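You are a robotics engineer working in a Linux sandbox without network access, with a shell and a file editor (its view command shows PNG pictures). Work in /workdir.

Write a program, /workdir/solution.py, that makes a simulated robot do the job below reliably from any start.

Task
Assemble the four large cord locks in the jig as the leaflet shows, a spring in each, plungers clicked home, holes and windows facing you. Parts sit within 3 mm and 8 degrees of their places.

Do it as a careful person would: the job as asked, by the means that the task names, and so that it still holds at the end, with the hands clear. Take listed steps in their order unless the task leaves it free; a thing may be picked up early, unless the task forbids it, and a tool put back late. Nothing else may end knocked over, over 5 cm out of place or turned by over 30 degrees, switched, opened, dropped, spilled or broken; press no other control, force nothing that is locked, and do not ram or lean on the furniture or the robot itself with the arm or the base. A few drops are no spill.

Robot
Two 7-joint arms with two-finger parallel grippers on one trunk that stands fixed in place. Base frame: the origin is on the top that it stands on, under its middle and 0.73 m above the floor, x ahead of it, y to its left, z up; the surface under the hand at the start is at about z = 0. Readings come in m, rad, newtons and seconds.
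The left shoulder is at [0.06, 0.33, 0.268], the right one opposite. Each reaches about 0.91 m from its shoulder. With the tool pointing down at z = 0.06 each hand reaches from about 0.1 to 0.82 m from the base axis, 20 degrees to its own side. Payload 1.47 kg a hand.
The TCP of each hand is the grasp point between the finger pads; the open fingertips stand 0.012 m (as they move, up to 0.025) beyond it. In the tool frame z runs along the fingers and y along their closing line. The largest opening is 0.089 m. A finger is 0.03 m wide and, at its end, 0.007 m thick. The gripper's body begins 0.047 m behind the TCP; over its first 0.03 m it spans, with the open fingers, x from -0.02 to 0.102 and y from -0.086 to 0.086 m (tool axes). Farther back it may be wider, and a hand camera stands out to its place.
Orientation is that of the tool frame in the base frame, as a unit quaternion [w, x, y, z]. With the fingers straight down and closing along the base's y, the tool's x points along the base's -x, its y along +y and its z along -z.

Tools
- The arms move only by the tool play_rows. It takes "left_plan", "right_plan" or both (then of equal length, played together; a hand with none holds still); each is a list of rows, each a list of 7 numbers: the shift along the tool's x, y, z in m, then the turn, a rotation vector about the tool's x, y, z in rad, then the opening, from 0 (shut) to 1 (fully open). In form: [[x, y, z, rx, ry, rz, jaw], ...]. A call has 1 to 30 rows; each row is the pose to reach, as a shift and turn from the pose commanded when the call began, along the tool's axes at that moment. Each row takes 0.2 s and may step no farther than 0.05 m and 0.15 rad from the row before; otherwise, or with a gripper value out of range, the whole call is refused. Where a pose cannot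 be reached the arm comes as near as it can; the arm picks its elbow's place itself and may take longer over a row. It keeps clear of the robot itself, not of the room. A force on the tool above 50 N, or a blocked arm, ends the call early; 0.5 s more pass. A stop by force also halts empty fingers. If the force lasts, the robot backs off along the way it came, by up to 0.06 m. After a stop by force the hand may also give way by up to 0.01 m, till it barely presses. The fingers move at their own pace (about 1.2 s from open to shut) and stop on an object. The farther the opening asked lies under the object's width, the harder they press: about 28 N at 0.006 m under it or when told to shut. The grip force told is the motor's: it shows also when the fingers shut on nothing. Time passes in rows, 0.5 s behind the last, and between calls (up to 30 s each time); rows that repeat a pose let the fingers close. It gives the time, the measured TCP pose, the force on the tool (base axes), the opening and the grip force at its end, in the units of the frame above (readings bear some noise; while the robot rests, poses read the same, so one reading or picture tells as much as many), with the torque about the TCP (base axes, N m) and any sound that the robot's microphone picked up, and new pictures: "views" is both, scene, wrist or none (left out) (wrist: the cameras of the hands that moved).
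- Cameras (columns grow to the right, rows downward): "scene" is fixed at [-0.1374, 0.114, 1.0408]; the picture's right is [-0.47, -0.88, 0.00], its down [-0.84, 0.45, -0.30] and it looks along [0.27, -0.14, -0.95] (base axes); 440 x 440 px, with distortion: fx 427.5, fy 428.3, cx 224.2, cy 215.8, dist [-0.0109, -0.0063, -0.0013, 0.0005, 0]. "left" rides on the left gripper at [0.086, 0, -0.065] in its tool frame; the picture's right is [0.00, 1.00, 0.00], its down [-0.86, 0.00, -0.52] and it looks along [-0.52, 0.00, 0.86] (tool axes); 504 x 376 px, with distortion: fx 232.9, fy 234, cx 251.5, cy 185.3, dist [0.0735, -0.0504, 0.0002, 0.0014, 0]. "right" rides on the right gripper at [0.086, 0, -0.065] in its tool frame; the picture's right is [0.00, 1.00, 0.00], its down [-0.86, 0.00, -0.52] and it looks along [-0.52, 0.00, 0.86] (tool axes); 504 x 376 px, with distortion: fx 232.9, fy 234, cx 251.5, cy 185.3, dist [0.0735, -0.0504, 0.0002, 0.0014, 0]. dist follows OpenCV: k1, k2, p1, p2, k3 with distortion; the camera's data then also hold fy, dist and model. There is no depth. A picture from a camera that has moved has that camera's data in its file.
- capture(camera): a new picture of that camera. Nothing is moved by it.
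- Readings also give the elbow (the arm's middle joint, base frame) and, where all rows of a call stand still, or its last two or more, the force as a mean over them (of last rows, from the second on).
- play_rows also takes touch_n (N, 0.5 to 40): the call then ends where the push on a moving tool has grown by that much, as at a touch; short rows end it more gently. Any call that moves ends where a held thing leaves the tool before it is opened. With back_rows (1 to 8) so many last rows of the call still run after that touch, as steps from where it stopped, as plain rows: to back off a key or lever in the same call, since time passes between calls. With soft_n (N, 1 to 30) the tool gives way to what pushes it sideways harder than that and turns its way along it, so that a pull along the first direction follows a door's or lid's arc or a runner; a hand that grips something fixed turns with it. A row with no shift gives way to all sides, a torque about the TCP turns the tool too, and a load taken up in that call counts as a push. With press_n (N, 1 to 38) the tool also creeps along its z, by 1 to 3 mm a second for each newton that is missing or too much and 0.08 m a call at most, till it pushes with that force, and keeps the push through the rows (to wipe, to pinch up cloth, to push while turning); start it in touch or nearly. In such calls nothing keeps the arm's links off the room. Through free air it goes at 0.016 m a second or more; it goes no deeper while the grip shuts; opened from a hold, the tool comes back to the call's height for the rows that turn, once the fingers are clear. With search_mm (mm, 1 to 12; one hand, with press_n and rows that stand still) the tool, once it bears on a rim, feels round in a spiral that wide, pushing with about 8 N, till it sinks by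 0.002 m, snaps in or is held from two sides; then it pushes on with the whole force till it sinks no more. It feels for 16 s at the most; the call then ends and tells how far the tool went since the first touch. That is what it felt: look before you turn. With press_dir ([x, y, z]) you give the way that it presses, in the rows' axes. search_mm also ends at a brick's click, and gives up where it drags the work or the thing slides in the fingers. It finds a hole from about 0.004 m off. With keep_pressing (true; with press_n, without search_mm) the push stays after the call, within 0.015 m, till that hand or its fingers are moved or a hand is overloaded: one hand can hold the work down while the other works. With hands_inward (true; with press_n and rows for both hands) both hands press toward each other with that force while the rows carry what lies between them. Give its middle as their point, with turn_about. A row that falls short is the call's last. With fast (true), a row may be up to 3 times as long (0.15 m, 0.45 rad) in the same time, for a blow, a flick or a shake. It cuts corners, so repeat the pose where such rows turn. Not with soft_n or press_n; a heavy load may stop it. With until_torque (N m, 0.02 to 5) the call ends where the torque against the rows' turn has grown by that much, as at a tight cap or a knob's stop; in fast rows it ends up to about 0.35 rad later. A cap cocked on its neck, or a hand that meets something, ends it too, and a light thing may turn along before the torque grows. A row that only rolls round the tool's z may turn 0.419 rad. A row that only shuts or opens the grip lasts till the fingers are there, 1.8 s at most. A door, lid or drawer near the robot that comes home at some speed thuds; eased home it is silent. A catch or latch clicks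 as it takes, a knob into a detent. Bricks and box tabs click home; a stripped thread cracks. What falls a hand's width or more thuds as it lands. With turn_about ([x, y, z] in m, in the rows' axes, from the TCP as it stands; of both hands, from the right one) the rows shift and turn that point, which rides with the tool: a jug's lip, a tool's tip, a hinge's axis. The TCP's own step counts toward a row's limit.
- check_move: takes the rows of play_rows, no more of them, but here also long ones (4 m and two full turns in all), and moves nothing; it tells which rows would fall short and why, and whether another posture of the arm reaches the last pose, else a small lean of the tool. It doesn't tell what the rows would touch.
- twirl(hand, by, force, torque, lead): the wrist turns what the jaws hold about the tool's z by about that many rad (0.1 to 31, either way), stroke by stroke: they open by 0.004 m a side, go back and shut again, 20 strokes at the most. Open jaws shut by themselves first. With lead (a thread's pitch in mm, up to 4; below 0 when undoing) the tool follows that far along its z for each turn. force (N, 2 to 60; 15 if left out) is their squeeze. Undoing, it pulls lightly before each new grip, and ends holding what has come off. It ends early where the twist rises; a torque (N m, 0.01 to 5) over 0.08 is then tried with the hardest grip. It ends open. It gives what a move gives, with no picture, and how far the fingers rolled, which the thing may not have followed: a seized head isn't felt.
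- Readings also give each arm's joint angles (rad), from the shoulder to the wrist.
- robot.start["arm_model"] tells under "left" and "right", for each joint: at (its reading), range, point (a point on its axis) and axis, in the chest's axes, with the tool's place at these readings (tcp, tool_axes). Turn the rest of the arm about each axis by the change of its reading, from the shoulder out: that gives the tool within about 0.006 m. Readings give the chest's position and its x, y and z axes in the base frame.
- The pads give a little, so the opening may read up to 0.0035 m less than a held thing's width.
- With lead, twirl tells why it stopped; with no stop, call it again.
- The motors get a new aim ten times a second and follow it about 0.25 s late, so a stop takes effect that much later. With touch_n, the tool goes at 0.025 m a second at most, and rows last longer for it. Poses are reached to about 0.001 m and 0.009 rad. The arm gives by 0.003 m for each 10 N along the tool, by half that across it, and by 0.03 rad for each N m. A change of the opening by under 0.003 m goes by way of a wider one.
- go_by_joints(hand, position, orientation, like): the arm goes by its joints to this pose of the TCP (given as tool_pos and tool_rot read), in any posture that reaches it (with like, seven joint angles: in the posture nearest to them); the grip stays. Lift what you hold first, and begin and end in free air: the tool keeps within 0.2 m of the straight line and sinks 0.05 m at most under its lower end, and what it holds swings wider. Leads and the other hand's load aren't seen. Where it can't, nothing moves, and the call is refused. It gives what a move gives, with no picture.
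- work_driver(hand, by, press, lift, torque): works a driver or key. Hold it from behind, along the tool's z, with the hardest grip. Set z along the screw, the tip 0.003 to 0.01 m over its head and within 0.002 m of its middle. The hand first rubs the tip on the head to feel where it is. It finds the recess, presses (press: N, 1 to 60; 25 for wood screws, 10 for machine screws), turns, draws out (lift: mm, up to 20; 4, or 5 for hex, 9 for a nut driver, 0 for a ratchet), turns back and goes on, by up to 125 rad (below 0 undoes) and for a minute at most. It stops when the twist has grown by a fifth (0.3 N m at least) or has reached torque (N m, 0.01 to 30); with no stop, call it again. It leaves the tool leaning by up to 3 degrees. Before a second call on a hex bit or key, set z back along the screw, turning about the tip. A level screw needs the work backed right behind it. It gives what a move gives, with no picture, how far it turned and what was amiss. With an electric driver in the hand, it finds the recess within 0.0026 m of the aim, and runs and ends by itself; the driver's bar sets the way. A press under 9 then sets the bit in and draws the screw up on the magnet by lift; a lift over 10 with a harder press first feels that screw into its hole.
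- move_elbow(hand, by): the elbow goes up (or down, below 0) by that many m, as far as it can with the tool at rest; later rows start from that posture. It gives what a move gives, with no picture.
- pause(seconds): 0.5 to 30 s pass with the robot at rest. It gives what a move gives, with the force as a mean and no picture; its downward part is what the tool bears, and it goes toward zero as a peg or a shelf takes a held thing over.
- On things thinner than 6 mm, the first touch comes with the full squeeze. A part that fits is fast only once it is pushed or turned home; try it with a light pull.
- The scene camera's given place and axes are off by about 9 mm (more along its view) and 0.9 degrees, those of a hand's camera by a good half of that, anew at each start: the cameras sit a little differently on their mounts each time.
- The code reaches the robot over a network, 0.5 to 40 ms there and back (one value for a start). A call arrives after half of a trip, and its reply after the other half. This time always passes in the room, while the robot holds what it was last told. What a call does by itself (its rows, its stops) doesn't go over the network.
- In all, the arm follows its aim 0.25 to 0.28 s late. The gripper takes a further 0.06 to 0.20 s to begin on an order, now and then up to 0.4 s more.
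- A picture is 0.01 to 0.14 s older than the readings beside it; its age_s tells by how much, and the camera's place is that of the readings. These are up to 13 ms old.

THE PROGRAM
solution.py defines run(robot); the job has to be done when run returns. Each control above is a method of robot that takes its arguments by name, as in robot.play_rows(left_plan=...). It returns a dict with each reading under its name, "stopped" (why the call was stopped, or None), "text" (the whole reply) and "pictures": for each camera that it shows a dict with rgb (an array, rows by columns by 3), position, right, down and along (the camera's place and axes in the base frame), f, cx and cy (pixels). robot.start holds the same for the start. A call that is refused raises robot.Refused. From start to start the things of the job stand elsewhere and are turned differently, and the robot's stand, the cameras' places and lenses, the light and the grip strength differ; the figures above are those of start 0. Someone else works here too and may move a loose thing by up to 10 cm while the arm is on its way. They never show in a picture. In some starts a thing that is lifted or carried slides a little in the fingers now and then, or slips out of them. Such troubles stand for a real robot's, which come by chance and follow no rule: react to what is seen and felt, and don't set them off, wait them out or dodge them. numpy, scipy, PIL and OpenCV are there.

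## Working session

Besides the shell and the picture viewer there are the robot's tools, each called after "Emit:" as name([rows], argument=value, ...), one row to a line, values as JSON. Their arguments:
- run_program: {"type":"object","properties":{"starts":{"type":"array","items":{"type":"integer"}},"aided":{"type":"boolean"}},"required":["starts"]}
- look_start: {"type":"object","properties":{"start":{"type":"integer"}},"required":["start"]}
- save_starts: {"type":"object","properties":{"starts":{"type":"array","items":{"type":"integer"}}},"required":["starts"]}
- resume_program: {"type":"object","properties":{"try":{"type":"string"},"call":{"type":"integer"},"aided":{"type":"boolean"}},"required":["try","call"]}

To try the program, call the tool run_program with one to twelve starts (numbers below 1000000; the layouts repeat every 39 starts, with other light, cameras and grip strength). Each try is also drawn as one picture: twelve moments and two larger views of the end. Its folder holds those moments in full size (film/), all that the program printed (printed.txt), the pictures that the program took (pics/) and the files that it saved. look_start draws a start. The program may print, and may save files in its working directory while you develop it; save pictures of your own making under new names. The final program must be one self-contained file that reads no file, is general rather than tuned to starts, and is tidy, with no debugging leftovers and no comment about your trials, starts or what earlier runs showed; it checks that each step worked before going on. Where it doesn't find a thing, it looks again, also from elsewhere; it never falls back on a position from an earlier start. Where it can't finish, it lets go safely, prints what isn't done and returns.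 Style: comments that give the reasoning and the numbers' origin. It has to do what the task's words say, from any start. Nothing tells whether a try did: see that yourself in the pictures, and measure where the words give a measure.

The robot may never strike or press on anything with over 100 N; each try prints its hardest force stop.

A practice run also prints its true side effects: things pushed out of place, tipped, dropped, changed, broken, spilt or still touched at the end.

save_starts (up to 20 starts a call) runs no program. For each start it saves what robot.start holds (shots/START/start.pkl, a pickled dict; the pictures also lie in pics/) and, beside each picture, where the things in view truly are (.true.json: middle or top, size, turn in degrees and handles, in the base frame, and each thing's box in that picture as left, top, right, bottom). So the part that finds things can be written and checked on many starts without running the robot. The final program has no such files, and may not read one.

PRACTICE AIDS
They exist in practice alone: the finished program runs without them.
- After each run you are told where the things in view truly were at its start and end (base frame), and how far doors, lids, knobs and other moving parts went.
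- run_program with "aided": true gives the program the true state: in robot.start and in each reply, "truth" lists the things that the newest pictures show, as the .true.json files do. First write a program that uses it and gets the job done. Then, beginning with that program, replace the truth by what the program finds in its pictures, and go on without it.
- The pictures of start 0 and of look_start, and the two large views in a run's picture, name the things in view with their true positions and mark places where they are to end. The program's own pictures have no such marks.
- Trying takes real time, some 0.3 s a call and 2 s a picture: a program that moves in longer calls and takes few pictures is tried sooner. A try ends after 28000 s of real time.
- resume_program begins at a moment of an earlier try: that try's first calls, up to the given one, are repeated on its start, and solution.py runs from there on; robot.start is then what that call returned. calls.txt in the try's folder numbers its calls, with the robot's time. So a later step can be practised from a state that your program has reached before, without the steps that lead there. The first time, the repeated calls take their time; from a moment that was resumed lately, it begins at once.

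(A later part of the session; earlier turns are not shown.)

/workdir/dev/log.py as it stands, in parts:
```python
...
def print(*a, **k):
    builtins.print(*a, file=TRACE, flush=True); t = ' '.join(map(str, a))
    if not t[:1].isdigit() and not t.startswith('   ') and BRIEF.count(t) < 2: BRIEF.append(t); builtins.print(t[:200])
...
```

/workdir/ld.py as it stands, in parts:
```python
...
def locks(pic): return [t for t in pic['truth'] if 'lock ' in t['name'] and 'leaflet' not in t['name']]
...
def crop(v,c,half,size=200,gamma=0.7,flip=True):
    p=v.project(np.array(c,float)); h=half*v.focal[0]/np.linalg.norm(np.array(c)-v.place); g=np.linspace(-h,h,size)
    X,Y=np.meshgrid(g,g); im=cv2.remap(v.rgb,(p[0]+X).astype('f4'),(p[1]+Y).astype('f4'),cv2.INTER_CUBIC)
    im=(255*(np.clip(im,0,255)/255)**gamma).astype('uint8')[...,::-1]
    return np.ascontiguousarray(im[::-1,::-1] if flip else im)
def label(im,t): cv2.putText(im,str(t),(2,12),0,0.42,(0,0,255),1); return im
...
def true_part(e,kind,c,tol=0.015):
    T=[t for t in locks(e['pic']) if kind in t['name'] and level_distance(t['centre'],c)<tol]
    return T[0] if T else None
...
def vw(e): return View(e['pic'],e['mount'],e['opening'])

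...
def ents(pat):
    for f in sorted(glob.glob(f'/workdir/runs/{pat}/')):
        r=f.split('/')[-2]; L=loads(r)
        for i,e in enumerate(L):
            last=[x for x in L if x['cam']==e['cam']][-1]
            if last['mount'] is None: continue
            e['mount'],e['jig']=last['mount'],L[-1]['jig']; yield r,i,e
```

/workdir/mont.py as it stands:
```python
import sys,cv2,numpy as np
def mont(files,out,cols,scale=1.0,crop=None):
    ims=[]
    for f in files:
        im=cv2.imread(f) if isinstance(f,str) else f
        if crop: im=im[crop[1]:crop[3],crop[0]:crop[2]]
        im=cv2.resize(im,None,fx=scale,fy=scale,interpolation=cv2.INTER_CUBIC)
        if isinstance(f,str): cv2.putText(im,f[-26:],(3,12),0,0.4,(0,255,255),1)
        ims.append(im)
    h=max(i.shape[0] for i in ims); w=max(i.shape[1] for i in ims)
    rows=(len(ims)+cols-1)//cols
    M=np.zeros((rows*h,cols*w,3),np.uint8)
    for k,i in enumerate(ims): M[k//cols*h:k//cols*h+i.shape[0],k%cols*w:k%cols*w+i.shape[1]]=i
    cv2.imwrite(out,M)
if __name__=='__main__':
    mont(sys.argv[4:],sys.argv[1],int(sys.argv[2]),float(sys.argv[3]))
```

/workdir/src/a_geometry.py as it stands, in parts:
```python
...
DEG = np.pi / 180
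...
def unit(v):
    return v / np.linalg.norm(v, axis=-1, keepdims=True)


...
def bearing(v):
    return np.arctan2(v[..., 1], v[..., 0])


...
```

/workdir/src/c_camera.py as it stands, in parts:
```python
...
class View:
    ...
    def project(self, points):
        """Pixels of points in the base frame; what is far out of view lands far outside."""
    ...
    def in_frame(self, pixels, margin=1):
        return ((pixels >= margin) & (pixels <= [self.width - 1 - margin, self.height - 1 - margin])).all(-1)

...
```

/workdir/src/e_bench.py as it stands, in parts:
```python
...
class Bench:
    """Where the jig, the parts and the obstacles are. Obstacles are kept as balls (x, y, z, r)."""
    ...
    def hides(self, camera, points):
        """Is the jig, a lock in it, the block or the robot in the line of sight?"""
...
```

```bash
cd /workdir; cat src/e_see.py src/d_part.py
```

```text
# ---------------------------------------------------------------- seeing parts

def neighbours(image, scale, step):
    """The image as it is one `step` (m, to the right and down) away; `scale` gives the pixels to a metre."""
    rows, columns = np.indices(scale.shape, np.float32)
    return cv2.remap(image, columns + float(step[0]) * scale, rows + float(step[1]) * scale, cv2.INTER_NEAREST,
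                     borderMode=cv2.BORDER_REPLICATE)


def oddness(view, scale):
    """How much each pixel differs from those 3 to 9 mm away, in the direction where it differs least.

    Plain ground, soft shadows and straight edges all go on unchanged in some direction; small things do not.
    """
    sharp, soft = (cv2.GaussianBlur(view.logs, (0, 0), blur) for blur in (0.6, 0.9))
    leeway = cv2.morphologyEx(soft, cv2.MORPH_GRADIENT, np.ones((3, 3))) / 4  # for pixels right on an edge
    ground, thirds = np.dstack([soft, leeway.mean(-1)]), np.full(3, 1 / 3, np.float32)
    least = np.inf
    for way in heading(np.arange(16) * np.pi / 8):
        others = [neighbours(ground, scale, far * way) for far in (3 * MM, 6 * MM, 9 * MM)]
        differences = (np.abs(sharp - other[..., :3]) @ thirds - other[..., 3] for other in others)
        least = np.minimum(least, sum(np.maximum(difference, 0) for difference in differences) / 3)
    return np.sqrt(cv2.GaussianBlur(least, (0, 0), 0.8))


def tone(body, ground):
    """About 0.35 for beige and -0.35 for black, from the log colours of a part and of the ground round it.

    Beige is warmer and lighter, but a glossy black part takes on some of the warmth of wood under it.
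    """
    red, green, blue = np.median(body[body[:, 1] >= np.median(body[:, 1])], axis=0)
    warmth, light = np.percentile([ground[:, 0] - ground[:, 2], ground[:, 1]], 25, axis=1)
    return red - blue + 0.41 * green - 0.22 * warmth - 0.18 * light - 1.13


class Scene:
    """A hand camera's view, prepared for finding the loose parts that rest at the height `floor`."""

    RANGE = 0.3  # farther off, a spring is under 6 pixels wide

    def __init__(self, view, bench, floor=0.0):
        self.view, self.bench, self.floor = view, bench, floor
        drop = -view.rays(np.dstack(np.indices((view.height, view.width))[::-1]))[..., 2]
        self.scale = (view.focal[0] * np.maximum(drop, 0.05) / (view.place[2] - floor - 7 * MM)).astype(np.float32)
        self.odd = oddness(view, self.scale)
        sharp, soft = (cv2.GaussianBlur(view.logs.mean(-1), (0, 0), blur) for blur in (0.5, 1.5))
        self.grain = cv2.GaussianBlur(np.abs(sharp - soft), (0, 0), 0.8) + 0.002
        corners = np.maximum(cv2.cornerMinEigenVal(sharp, 3), 0) ** 0.25
        self.busy = corners / (cv2.dilate(cv2.GaussianBlur(corners, (0, 0), 1.5), np.ones((21, 21))) + 0.05)
        # `clear` is 0 where the fingers or the top of the jig would hide a loose part.
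        clear, slices = np.ones_like(self.odd), np.linspace(-0.5, 0.5, 9)  # slices, as the lens bends long edges
        solids = [view.from_tool(grid(*box.T)) for box in hand_boxes(view.opening)[:FINGER_BOXES]]
        if floor == 0:
            solids += [bench.from_jig(grid([-0.5, 0.5], pair, [1]) * JIG_SIZE) for pair in zip(slices, slices[1:])]
        for corners in solids:
            if ((corners - view.place) @ view.axes[:, 2] > 0.01).all():
                cv2.fillConvexPoly(clear, cv2.convexHull(view.project(corners).round().astype(np.int32)), 0)
        self.clear = cv2.erode(clear, np.ones((3, 3)), borderValue=0)

    def pixel_size(self, point):
        return np.linalg.norm(point - self.view.place, axis=-1).mean() / self.view.focal[0]

    def ring(self, part, grown):
        return self.view.project(part.silhouette(self.view.place, grown).mean(-2))

    def mean(self, values, pixels, least=1e-3):
        """The mean over the pixels that are not hidden, of which there should be the share `least`."""
        shown = self.view.read(pixels, self.clear)
        return (values * shown).mean(-1) / np.maximum(shown.mean(-1), least)

    def trace(self, outline):
        """As the view's, but what a nest hides below its rim is put outside the picture."""
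        pixels, normals = self.view.trace(outline)
        return np.where((outline[..., 0, 2:] < JIG_TOP) & (self.floor == NEST_FLOOR), -1, pixels), normals

    def support(self, outline, blur=1.4):
        pixels, normals = self.trace(outline)
        return self.mean(self.view.support(pixels, normals, blur), pixels, 0.55 if self.floor == NEST_FLOOR else 0.7)

    def mouth_fit(self, part):
        """How much better than by chance the picture draws a shell's mouth; 0 if that is turned away."""
        facing = part.kind is SHELL and part.axis @ unit(self.view.place - part.centre) > 0.2
        return self.support(part.mouth()) - 0.25 if facing else 0.0

    def fit(self, part):
        """How well the part explains the picture, at each of its centres: 0 is not at all, 1 is very well."""
        edges = self.support(part.silhouette(self.view.place))
        if part.kind is not SPRING:
            return edges

        def level(grown, least):
            pixels = self.ring(part, grown)
            return self.mean(self.view.read(pixels, self.busy), pixels, least)

        # A spring has no clean edge: it is mainly a busy patch on plain ground.
        inside = 0.7 * level(-0.7 * MM, 0.7) + 0.3 * level(-2.3 * MM, 0.7)
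        return edges + 2 * (inside - level(0.7 * MM + 2 * self.pixel_size(part.centre), 1e-3))

    def sweep(self, part, through, reach, step):
        """The three places near the line of sight through a point where the part fits best: (fit, part) of each."""
        camera = self.view.place
        sight = unit(through - camera)
        side, span = unit(np.cross(sight, UP) + 1e-9), np.arange(-reach, reach + step / 2, step)
        rays = through - camera + grid(span, span) @ [side, np.cross(sight, side)]
        centres = camera + rays * (part.centre[2] - camera[2]) / np.minimum(rays[:, 2:], -1e-6)
        scores = self.fit(replace(part, centre=centres))
        return [(scores[i], replace(part, centre=centres[i])) for i in np.argsort(-scores)[:3]]

    def slide(self, options, through, reach):
        """The best of these parts by a coarse sweep, then fine ones: (fit, part)."""
        coarse = 2.4 * self.pixel_size(through)  # an edge is about twice that wide
        rough = sorted((found for option in options for found in self.sweep(option, through, reach, coarse)),
                       key=lambda found: -found[0])
        return max((self.sweep(part, part.centre, 0.7 * coarse, 0.23 * coarse)[0] for _, part in rough[:3]),
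                   key=lambda found: found[0])

    def rate(self, part, fit):
        """Give the part its colour and its belief. The weights are logistic fits to labelled pictures."""
        view = self.view
        inner = np.concatenate([self.ring(part, -share * part.kind.radius) for share in (0.2, 0.4, 0.6)])
        outer = self.ring(part, 5 * MM)
        inner, outer = (pixels[view.read(pixels, self.clear) > 0.5] for pixels in (inner, outer))
        if min(len(inner) / 3, len(outer)) < 10 or not self.bench.has_floor(part.centre, self.floor, part.kind.radius - 3 * MM):
            return replace(part, belief=-np.inf)
        body, ground = view.read(inner, view.logs), view.read(outer, view.logs)
        red, green, blue = np.median(body, axis=0)
        odd = np.percentile(view.read(inner, self.odd), 25)
        off_hue = abs(red - green - 0.55 * (green - blue))  # grey, beige and wood all lie on this line
        prior = -6 * (self.bench.beyond_area(part.centre) > 0) - 2 * (self.floor == BLOCK_TOP)  # its holes look like springs
        if part.kind is not SPRING:
            edges = 25 * self.support(part.silhouette(view.place), 0.7) + 3 * max(self.mouth_fit(part), 0)
            return replace(part, tone=tone(body, ground), belief=prior + edges + 47 * odd - 12 * off_hue - 17)
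        # Steel wire is finely striped, a little bluer than any ground, and makes it about 30 % darker.
        stripes = np.log(np.percentile(view.read(inner, self.grain), 30) / np.percentile(view.read(outer, self.grain), 70))
        redder = np.clip(red - green - np.percentile(ground[:, 0] - ground[:, 1], 20), -0.08, 0.08)
        shade = 55 * redder + 13 * abs(green - np.median(ground[:, 1]) + 0.3) + 5 * off_hue
        return replace(part, belief=prior + 5.4 * fit + 1.7 * stripes - shade + 27 * odd - 9.7)

    def best(self, kind, point, reach):
        """The likeliest part of this kind near `point`, standing or lying."""
        fit, part = self.slide([Part.resting(kind, UP, self.floor)], point, reach)
        if kind is not SHELL:
            lying = [Part.resting(kind, axis, self.floor) for axis in heading(np.arange(0, 180, 22.5) * DEG)]
            other_fit, other = self.slide(lying, point, min(reach, 7 * MM))
            if other_fit > fit + 0.1:  # one that lies along the line of sight looks much like one that stands
                fit, part = other_fit, other
        return self.rate(part, fit)

    def identify(self, point):
        """The likeliest part of any kind at `point`. The larger goes first, since bits of it look like the smaller."""
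        if self.floor == NEST_FLOOR:
            return self.best(SHELL, point, 5 * MM)
        tried = []
        for kind, enough in ((SHELL, 0.5), (PLUNGER, 4), (SPRING, 4)):  # no smaller part scores so much as this kind
            tried.append(self.best(kind, point, 0.8 * kind.radius + 4 * MM))
            if tried[-1].belief > enough and self.covers(tried[-1], point, 0):
                return tried[-1]
        return max(tried, key=lambda part: part.belief - 6 * (not self.covers(part, point, 0)) - 2 * (part.kind is SPRING))

    def refined(self, part):
        """The part with its outline fitted to a fraction of a pixel."""
        if part.kind is SPRING:
            return part
        with_bore = self.mouth_fit(part) > 0.1

        def moved(x):
            return replace(part, centre=part.centre + [*x[:2], 0], axis=turn(x[2] * UP) @ part.axis)

        def outline(x):
            return np.concatenate([moved(x).silhouette(self.view.place)] + ([moved(x).mouth()] if with_bore else []))

        shown = self.view.read(self.trace(outline(np.zeros(3)))[0], self.clear) > 0.5
        return moved(fit_outlines(lambda x: [(self.view, *self.view.trace(outline(x)[shown]))],
                                  np.zeros(3), [2 * MM, 2 * MM, 15 * DEG], (2, 1.5, 1.5)))

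    def hole_fits(self, part, holes):
        """How well the picture draws the hole or window at the near end of each of these directions."""
        holes = holes * np.sign(holes @ (self.view.place - part.centre) + 1e-9)[:, None]
        edges, outward = part.hole_edges(holes)
        # A window's far edge counts little, as it runs together with the plunger's outline.
        fading, blurs = (0.3, (0.7, 1.4)) if part.kind is SHELL else (0.7, (0.7, 1.0))
        facing = np.clip(outward @ unit(self.view.place - part.centre) / fading, 0, 1)
        pixels, normals = self.view.trace(edges)
        return self.mean(facing * sum(self.view.support(pixels, normals, blur) for blur in blurs) / 2, pixels, 0.7)

    def end_evidence(self, plunger):
        """Above 0 if the plunger is the way round that it is said to be, as the end in sight tells.

        The cap is smooth, the foot has a socket. The limits lie between the shading's slopes (a mm)
        that pictures of either end show; a black cap that faces up mirrors the lamps.
        """
        sight = unit(self.view.place - plunger.centre)
        facing = plunger.axis @ sight
        if abs(facing) < 0.4:
            return 0.0
        side = unit(np.cross(plunger.axis, sight) + 1e-9)
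        disc = grid(*[np.arange(-5, 5.1, 0.5) * MM] * 2)
        disc = disc[np.linalg.norm(disc, axis=1) < 5.3 * MM] @ [side, np.cross(plunger.axis, side)]
        disc += plunger.centre + 9 * MM * np.sign(facing) * plunger.axis
        one, other = (self.view.read(self.view.project(disc + way * side), self.view.logs).mean(-1) for way in (-MM / 4, MM / 4))
        limit = 0.13 if plunger.colour == "black" and not plunger.lying else 0.065
        return facing * np.log(limit / (2 * np.median(np.abs(one - other)) + 1e-3))

    def within_range(self, points):
        sight = points - self.view.place
        return ((np.linalg.norm(sight, axis=-1) < self.RANGE) & (unit(sight)[..., 2] < -0.3)
                & ~self.bench.hides(self.view.place, points))

    def shows(self, part, share=0.85):
        """Would this part be in sight, with so much of its outline?"""
        return self.within_range(part.centre) and self.view.read(self.ring(part, 0), self.clear).mean() > share

    def covers(self, part, point, margin=4 * MM):
        """Does this point fall on the part in the picture?"""
        sight = unit(point - self.view.place)
        return (np.linalg.norm(np.cross(part.balls()[:, :3] - point, sight), axis=1) < part.kind.radius + margin).any()

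    def candidates(self):
        """Points over the floor, at a part's height, where something stands out; the plainest first."""
        view, near = self.view, np.clip(np.log2(self.scale / 900) / 1.5, 0, 1)
        odd = sum(share * cv2.GaussianBlur(self.odd * self.clear, (0, 0), blur) for share, blur in ((1 - near, 2), (near, 6)))
        ridge = np.max([neighbours(odd, self.scale, 12 * MM * way) + neighbours(odd, self.scale, -12 * MM * way)
                        for way in heading(np.arange(12) * np.pi / 12)], axis=0) / 2
        rays = view.rays(peaks((odd - ridge) * self.clear, 11, 0.05)[:, ::-1])
        points = view.place + rays * (self.floor + 7 * MM - view.place[2]) / np.minimum(rays[:, 2:], -1e-6)
        return points[self.within_range(points) & self.bench.has_floor(points, self.floor)]

    def parts(self):
        """All that may be a part."""
        found = []
        for point in self.candidates()[:30]:
            if not any(part.belief > 0 and self.covers(part, point) for part in found):
                found.append(self.identify(point))
        found.sort(key=lambda part: -part.kind.radius * 1e4 * (part.belief > 0.5) - part.belief)
        kept = []
        for part in found:
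            if part.belief > -4 and not any(self.covers(other, part.centre) for other in kept):
                kept.append(part)
        # One that is half hidden is worth a closer look, but no more than that.
        return [part if self.shows(part) else replace(part, belief=min(part.belief, 0)) for part in kept if self.shows(part, 0.55)]


# ---------------------------------------------------------------- the parts' shapes

CERTAIN = 50.0  # the belief in a part that has been seen from close by, or handled


@dataclass(eq=False)
class Part:
    kind: Kind
    centre: np.ndarray
    axis: np.ndarray = field(default_factory=UP.copy)  # from its foot to its top
    hole: np.ndarray | None = None                      # along the cord hole or window, either way
    belief: float = 0.0                                 # log-odds that it is really there
    floor: float = 0.0                                  # the height of what it rests on
    tone: float = 0.0                                   # above 0 for beige, below for black

    @classmethod
    def resting(cls, kind, axis=UP, floor=0.0):
        """A part of this kind at the height at which it rests with its axis this way."""
        along, across = abs(axis[2]), np.hypot(*axis[:2])
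        height = along * kind.height / 2 + across * (SHELL_FLAT if kind is SHELL else kind.radius)
        if kind is SHELL and along < kind.height / 2 / kind.radius:
            height = kind.radius
        return cls(kind, (floor + height) * UP, axis, floor=floor)

    def __str__(self):
        return f"{self.colour} {self.kind.name}"

    @property
    def colour(self):
        return "steel" if self.kind is SPRING else "beige" if self.tone > 0 else "black"

    @property
    def ground(self):
        """The height of the surface round it."""
        return JIG_TOP if self.floor == NEST_FLOOR else self.floor

    @property
    def tilt(self):
        return angle_between(self.axis, UP)

    @property
    def upright(self):
        return self.tilt < 15 * DEG

    @property
    def lying(self):
        return abs(self.axis[2]) < 0.5

    def overlaps(self, other):
        return level_distance(self.centre, other.centre) < max(self.kind.radius, other.kind.radius, 7 * MM) + 3 * MM

    def agrees_with(self, other):
        return (str(self) == str(other) and level_distance(self.centre, other.centre) < 4 * MM
                and angle_between(self.axis, other.axis * (np.sign(self.axis @ other.axis) if self.kind is SPRING else 1)) < 35 * DEG)

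    def moved(self, place, axes):
        """This part, given in a frame with that origin and those axes, in the outer frame."""
        return replace(self, centre=place + axes @ self.centre, axis=axes @ self.axis,
                       hole=None if self.hole is None else axes @ self.hole)

    def spot(self, height):
        """The point of its axis that lies this far above its foot."""
        return self.centre + (height - self.kind.height / 2) * self.axis

    def balls(self):
        radius, height = self.kind.radius, self.kind.height
        heights = [height / 2] if self.kind is SHELL else np.linspace(radius / 2, height - radius / 2, 4)
        return np.array([[*self.spot(h), radius] for h in heights])

    def silhouette(self, camera, grown=0.0):
        """Its outline as seen from `camera`. The centre may be an array of many."""
        sight = unit(camera - self.centre)
        side = unit(np.cross(self.axis, sight) + 1e-9)
        radius, half = self.kind.radius - 0.15 * MM + grown, self.kind.height / 2
        if self.kind is SHELL:  # a ball with two flats
            sine = radius / np.linalg.norm(camera - self.centre, axis=-1, keepdims=True)
            rim = arc(sine * sight, side, np.cross(sight, side), 32)
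            rise = unit(rim) @ self.axis[:, None]
            kept = np.clip(rise, -half / radius, half / radius)
            ball = kept * self.axis + np.sqrt(1 - kept ** 2) * unit(unit(rim) - rise * self.axis)
            return self.centre[..., None, None, :] + radius * ball
        foot, top = self.spot(-grown), self.spot(2 * half + grown - (self.kind is PLUNGER) * MM)  # its cap is domed
        side, near = radius * side, radius * np.cross(side, self.axis) * np.sign(sight @ self.axis[:, None] + 1e-9)
        return np.concatenate([arc(top, side, -near, 8, np.pi), arc(foot, side, near, 8, np.pi),
                               line(foot + side, top + side, 6), line(foot - side, top - side, 6)], -3)

    def mouth(self):
        """The inner edge of the chamfer round a shell's bore."""
        side = 7.2 * MM * unit(np.cross(self.axis, [1, 2, 3]))
        return arc(self.spot(20.7 * MM), side, np.cross(self.axis, side), 20)

    def hole_edges(self, holes):
        """The edge of the cord hole or window at the end of each of these directions, and its outward normals."""
        sideways, up, _ = heading(np.linspace(0, 2 * np.pi, 25)).T
        if self.kind is SHELL:  # round, 3.2 mm above the ball's centre
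            sideways, up = 4.2 * sideways, 3.2 + 4.2 * up
            out = np.sqrt(13.9 ** 2 - sideways ** 2 - up ** 2)
        else:  # square above and rounded below, in a flat
            sideways, up = np.clip(5 * sideways, -4.15, 4.15), np.clip(5 * up - 2.2, -6.8, 2.1)
            out = np.minimum(5.8, np.sqrt(6.85 ** 2 - sideways ** 2))
        frames = np.stack([holes, np.cross(self.axis, holes), np.broadcast_to(self.axis, holes.shape)], -2)
        edges = strokes(np.c_[out, sideways, up] @ frames) * MM
        normals = edges.mean(-2) if self.kind is SHELL else edges.mean(-2) - (edges.mean(-2) @ self.axis)[..., None] * self.axis
        return self.centre + edges, unit(normals)
```

```bash
cd /workdir; grep -n "def ents" -A8 ld.py; cat > n3.py <<'E'
from ld import *
run=sys.argv[1]; c=np.array([0.302,0.293,0.0035]); ims=[]; o=[]
for r,i,e in ents(run):
    v=vw(e); b=Bench(*e['jig']); p=v.project(c)
    if v.in_frame(p,5) and np.linalg.norm(v.place-c)<0.22 and not b.hides(v.place,c) and len(ims)<24:
        d=c-v.place
        t=true_part(e,'spring',c)
        o.append(f"#{i} {e['cam'][0]} {e['tag'][-9:]} d{np.linalg.norm(d)*1000:.0f} dir{bearing(d)/DEG:.0f} el{-np.arcsin(unit(d)[2])/DEG:.0f} {t and (t['centre'],t['yaw'],t['tilt'])}")
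        ims.append(label(crop(v,c,.025,200),i))
print('\n'.join(o)); print(e['jig'])
while len(ims)%6: ims.append(0*ims[0])
cv2.imwrite('v/a.png',np.vstack([np.hstack(ims[i:i+6]) for i in range(0,len(ims),6)]))
E
python n3.py 029_start138
```

```text
44:def ents(pat):
45-    for f in sorted(glob.glob(f'/workdir/runs/{pat}/')):
46-        r=f.split('/')[-2]; L=loads(r)
47-        for i,e in enumerate(L):
48-            last=[x for x in L if x['cam']==e['cam']][-1]
49-            if last['mount'] is None: continue
50-            e['mount'],e['jig']=last['mount'],L[-1]['jig']; yield r,i,e
#0 l _jig/play d184 dir48 el69 ([0.302, 0.293, 0.003], -137.0, 90)
#2 l _jig/play d199 dir-61 el60 ([0.302, 0.293, 0.003], -137.0, 90)
#3 l lose/play d216 dir-97 el14 ([0.302, 0.293, 0.003], -137.0, 90)
#6 l over/play d142 dir-126 el60 ([0.302, 0.293, 0.003], -137.0, 90)
#8 l lose/play d159 dir-103 el25 ([0.302, 0.293, 0.003], -137.0, 90)
#11 l over/play d141 dir-138 el54 ([0.302, 0.293, 0.003], -137.0, 90)
#12 l lose/play d96 dir-128 el45 ([0.302, 0.293, 0.003], -137.0, 90)
#18 l over/play d130 dir-176 el62 ([0.302, 0.293, 0.003], -137.0, 90)
#19 l lose/play d80 dir-155 el57 ([0.302, 0.293, 0.003], -137.0, 90)
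#20 l lose/play d89 dir-108 el49 ([0.302, 0.293, 0.003], -137.0, 90)
#25 l over/play d141 dir140 el61 ([0.302, 0.293, 0.003], -137.0, 90)
#30 l over/play d180 dir-116 el49 ([0.302, 0.293, 0.003], -137.0, 90)
#35 l over/play d151 dir-137 el57 ([0.302, 0.293, 0.003], -137.0, 90)
#40 l over/play d141 dir-175 el66 ([0.302, 0.293, 0.003], -137.0, 90)
#41 l pect/play d125 dir-10 el71 ([0.302, 0.293, 0.003], -137.0, 90)
#42 l lose/play d101 dir170 el32 ([0.302, 0.293, 0.003], -137.0, 90)
#43 l lose/play d104 dir86 el31 ([0.302, 0.293, 0.003], -137.0, 90)
#44 l lose/play d145 dir146 el32 ([0.302, 0.293, 0.003], -137.0, 90)
#45 l lose/play d142 dir-123 el33 ([0.302, 0.293, 0.003], -137.0, 90)
#46 l lose/play d147 dir114 el32 ([0.302, 0.293, 0.003], -137.0, 90)
#47 l lose/play d144 dir-156 el33 ([0.302, 0.293, 0.003], -137.0, 90)
#51 l _new/play d210 dir-25 el74 ([0.302, 0.293, 0.003], -137.0, 90)
#60 l lose/play d170 dir-118 el18 ([0.302, 0.293, 0.003], -137.0, 90)
#61 l lose/play d187 dir-126 el25 ([0.302, 0.293, 0.003], -137.0, 90)
(array([0.2657, 0.3209, 0.    ]), np.float64(-0.002149668675881061))
```

View /workdir/v/a.png

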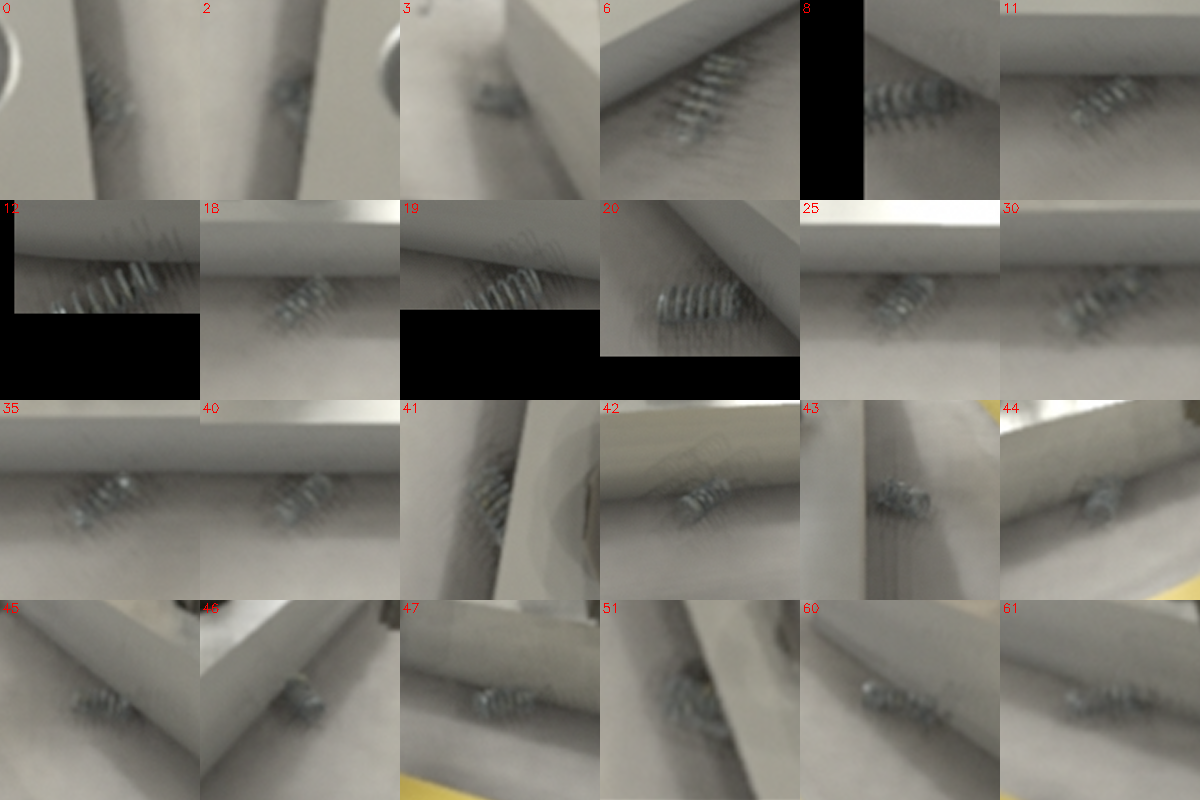

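```bash
cd /workdir; ls -d runs/*/ | wc -l; du -sh runs; cat > n4.py <<'E'
# collect pictures of lying springs on the bench
from ld import *
import collections
out=[]
for f in sorted(glob.glob('/workdir/runs/0[123]*/')):
    r=f.split('/')[-2]
    if not glob.glob(f+'log*.pkl'): continue
    try: E=list(ents(r))
    except Exception as x: print(r,'skip',type(x).__name__); continue
    n=collections.Counter()
    for _,i,e in E:
        if e['jig'] is None: continue
        for t in locks(e['pic']):
            if 'spring' in t['name'] and t['centre'][2]<0.005:
                v=vw(e); c=np.array(t['centre']); b=Bench(*e['jig'])
                if np.linalg.norm(v.place-c)<0.28 and v.in_frame(v.project(c),12) and not b.hides(v.place,c):
                    out.append((r,i,e,t)); n[tuple(np.round(c[:2],2))]+=1
    if n: print(r,dict((tuple(map(float,k)),m) for k,m in n.items()))
pickle.dump(out,open('lying.pkl','wb')); print(len(out))
E
timeout 550 python n4.py
```

```text
99
4.2G	runs
017_start44 {(0.34, 0.19): 11}
018_start42 {(0.32, 0.23): 9, (0.06, 0.7): 5}
018_start46 {(0.34, 0.65): 11, (0.2, 0.25): 9}
018_start48 {(0.48, 0.03): 2}
018_start49 {(0.23, 0.08): 11, (0.21, 0.11): 13}
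018_start52 {(0.17, 0.69): 8}
024_start60 {(0.3, 0.29): 22, (0.34, 0.2): 3}
024_start70 {(0.07, 0.13): 8, (0.06, 0.13): 3, (0.14, 0.1): 13}
029_start138 {(0.3, 0.29): 70}
029_start140 {(0.26, 0.19): 7}
205
```

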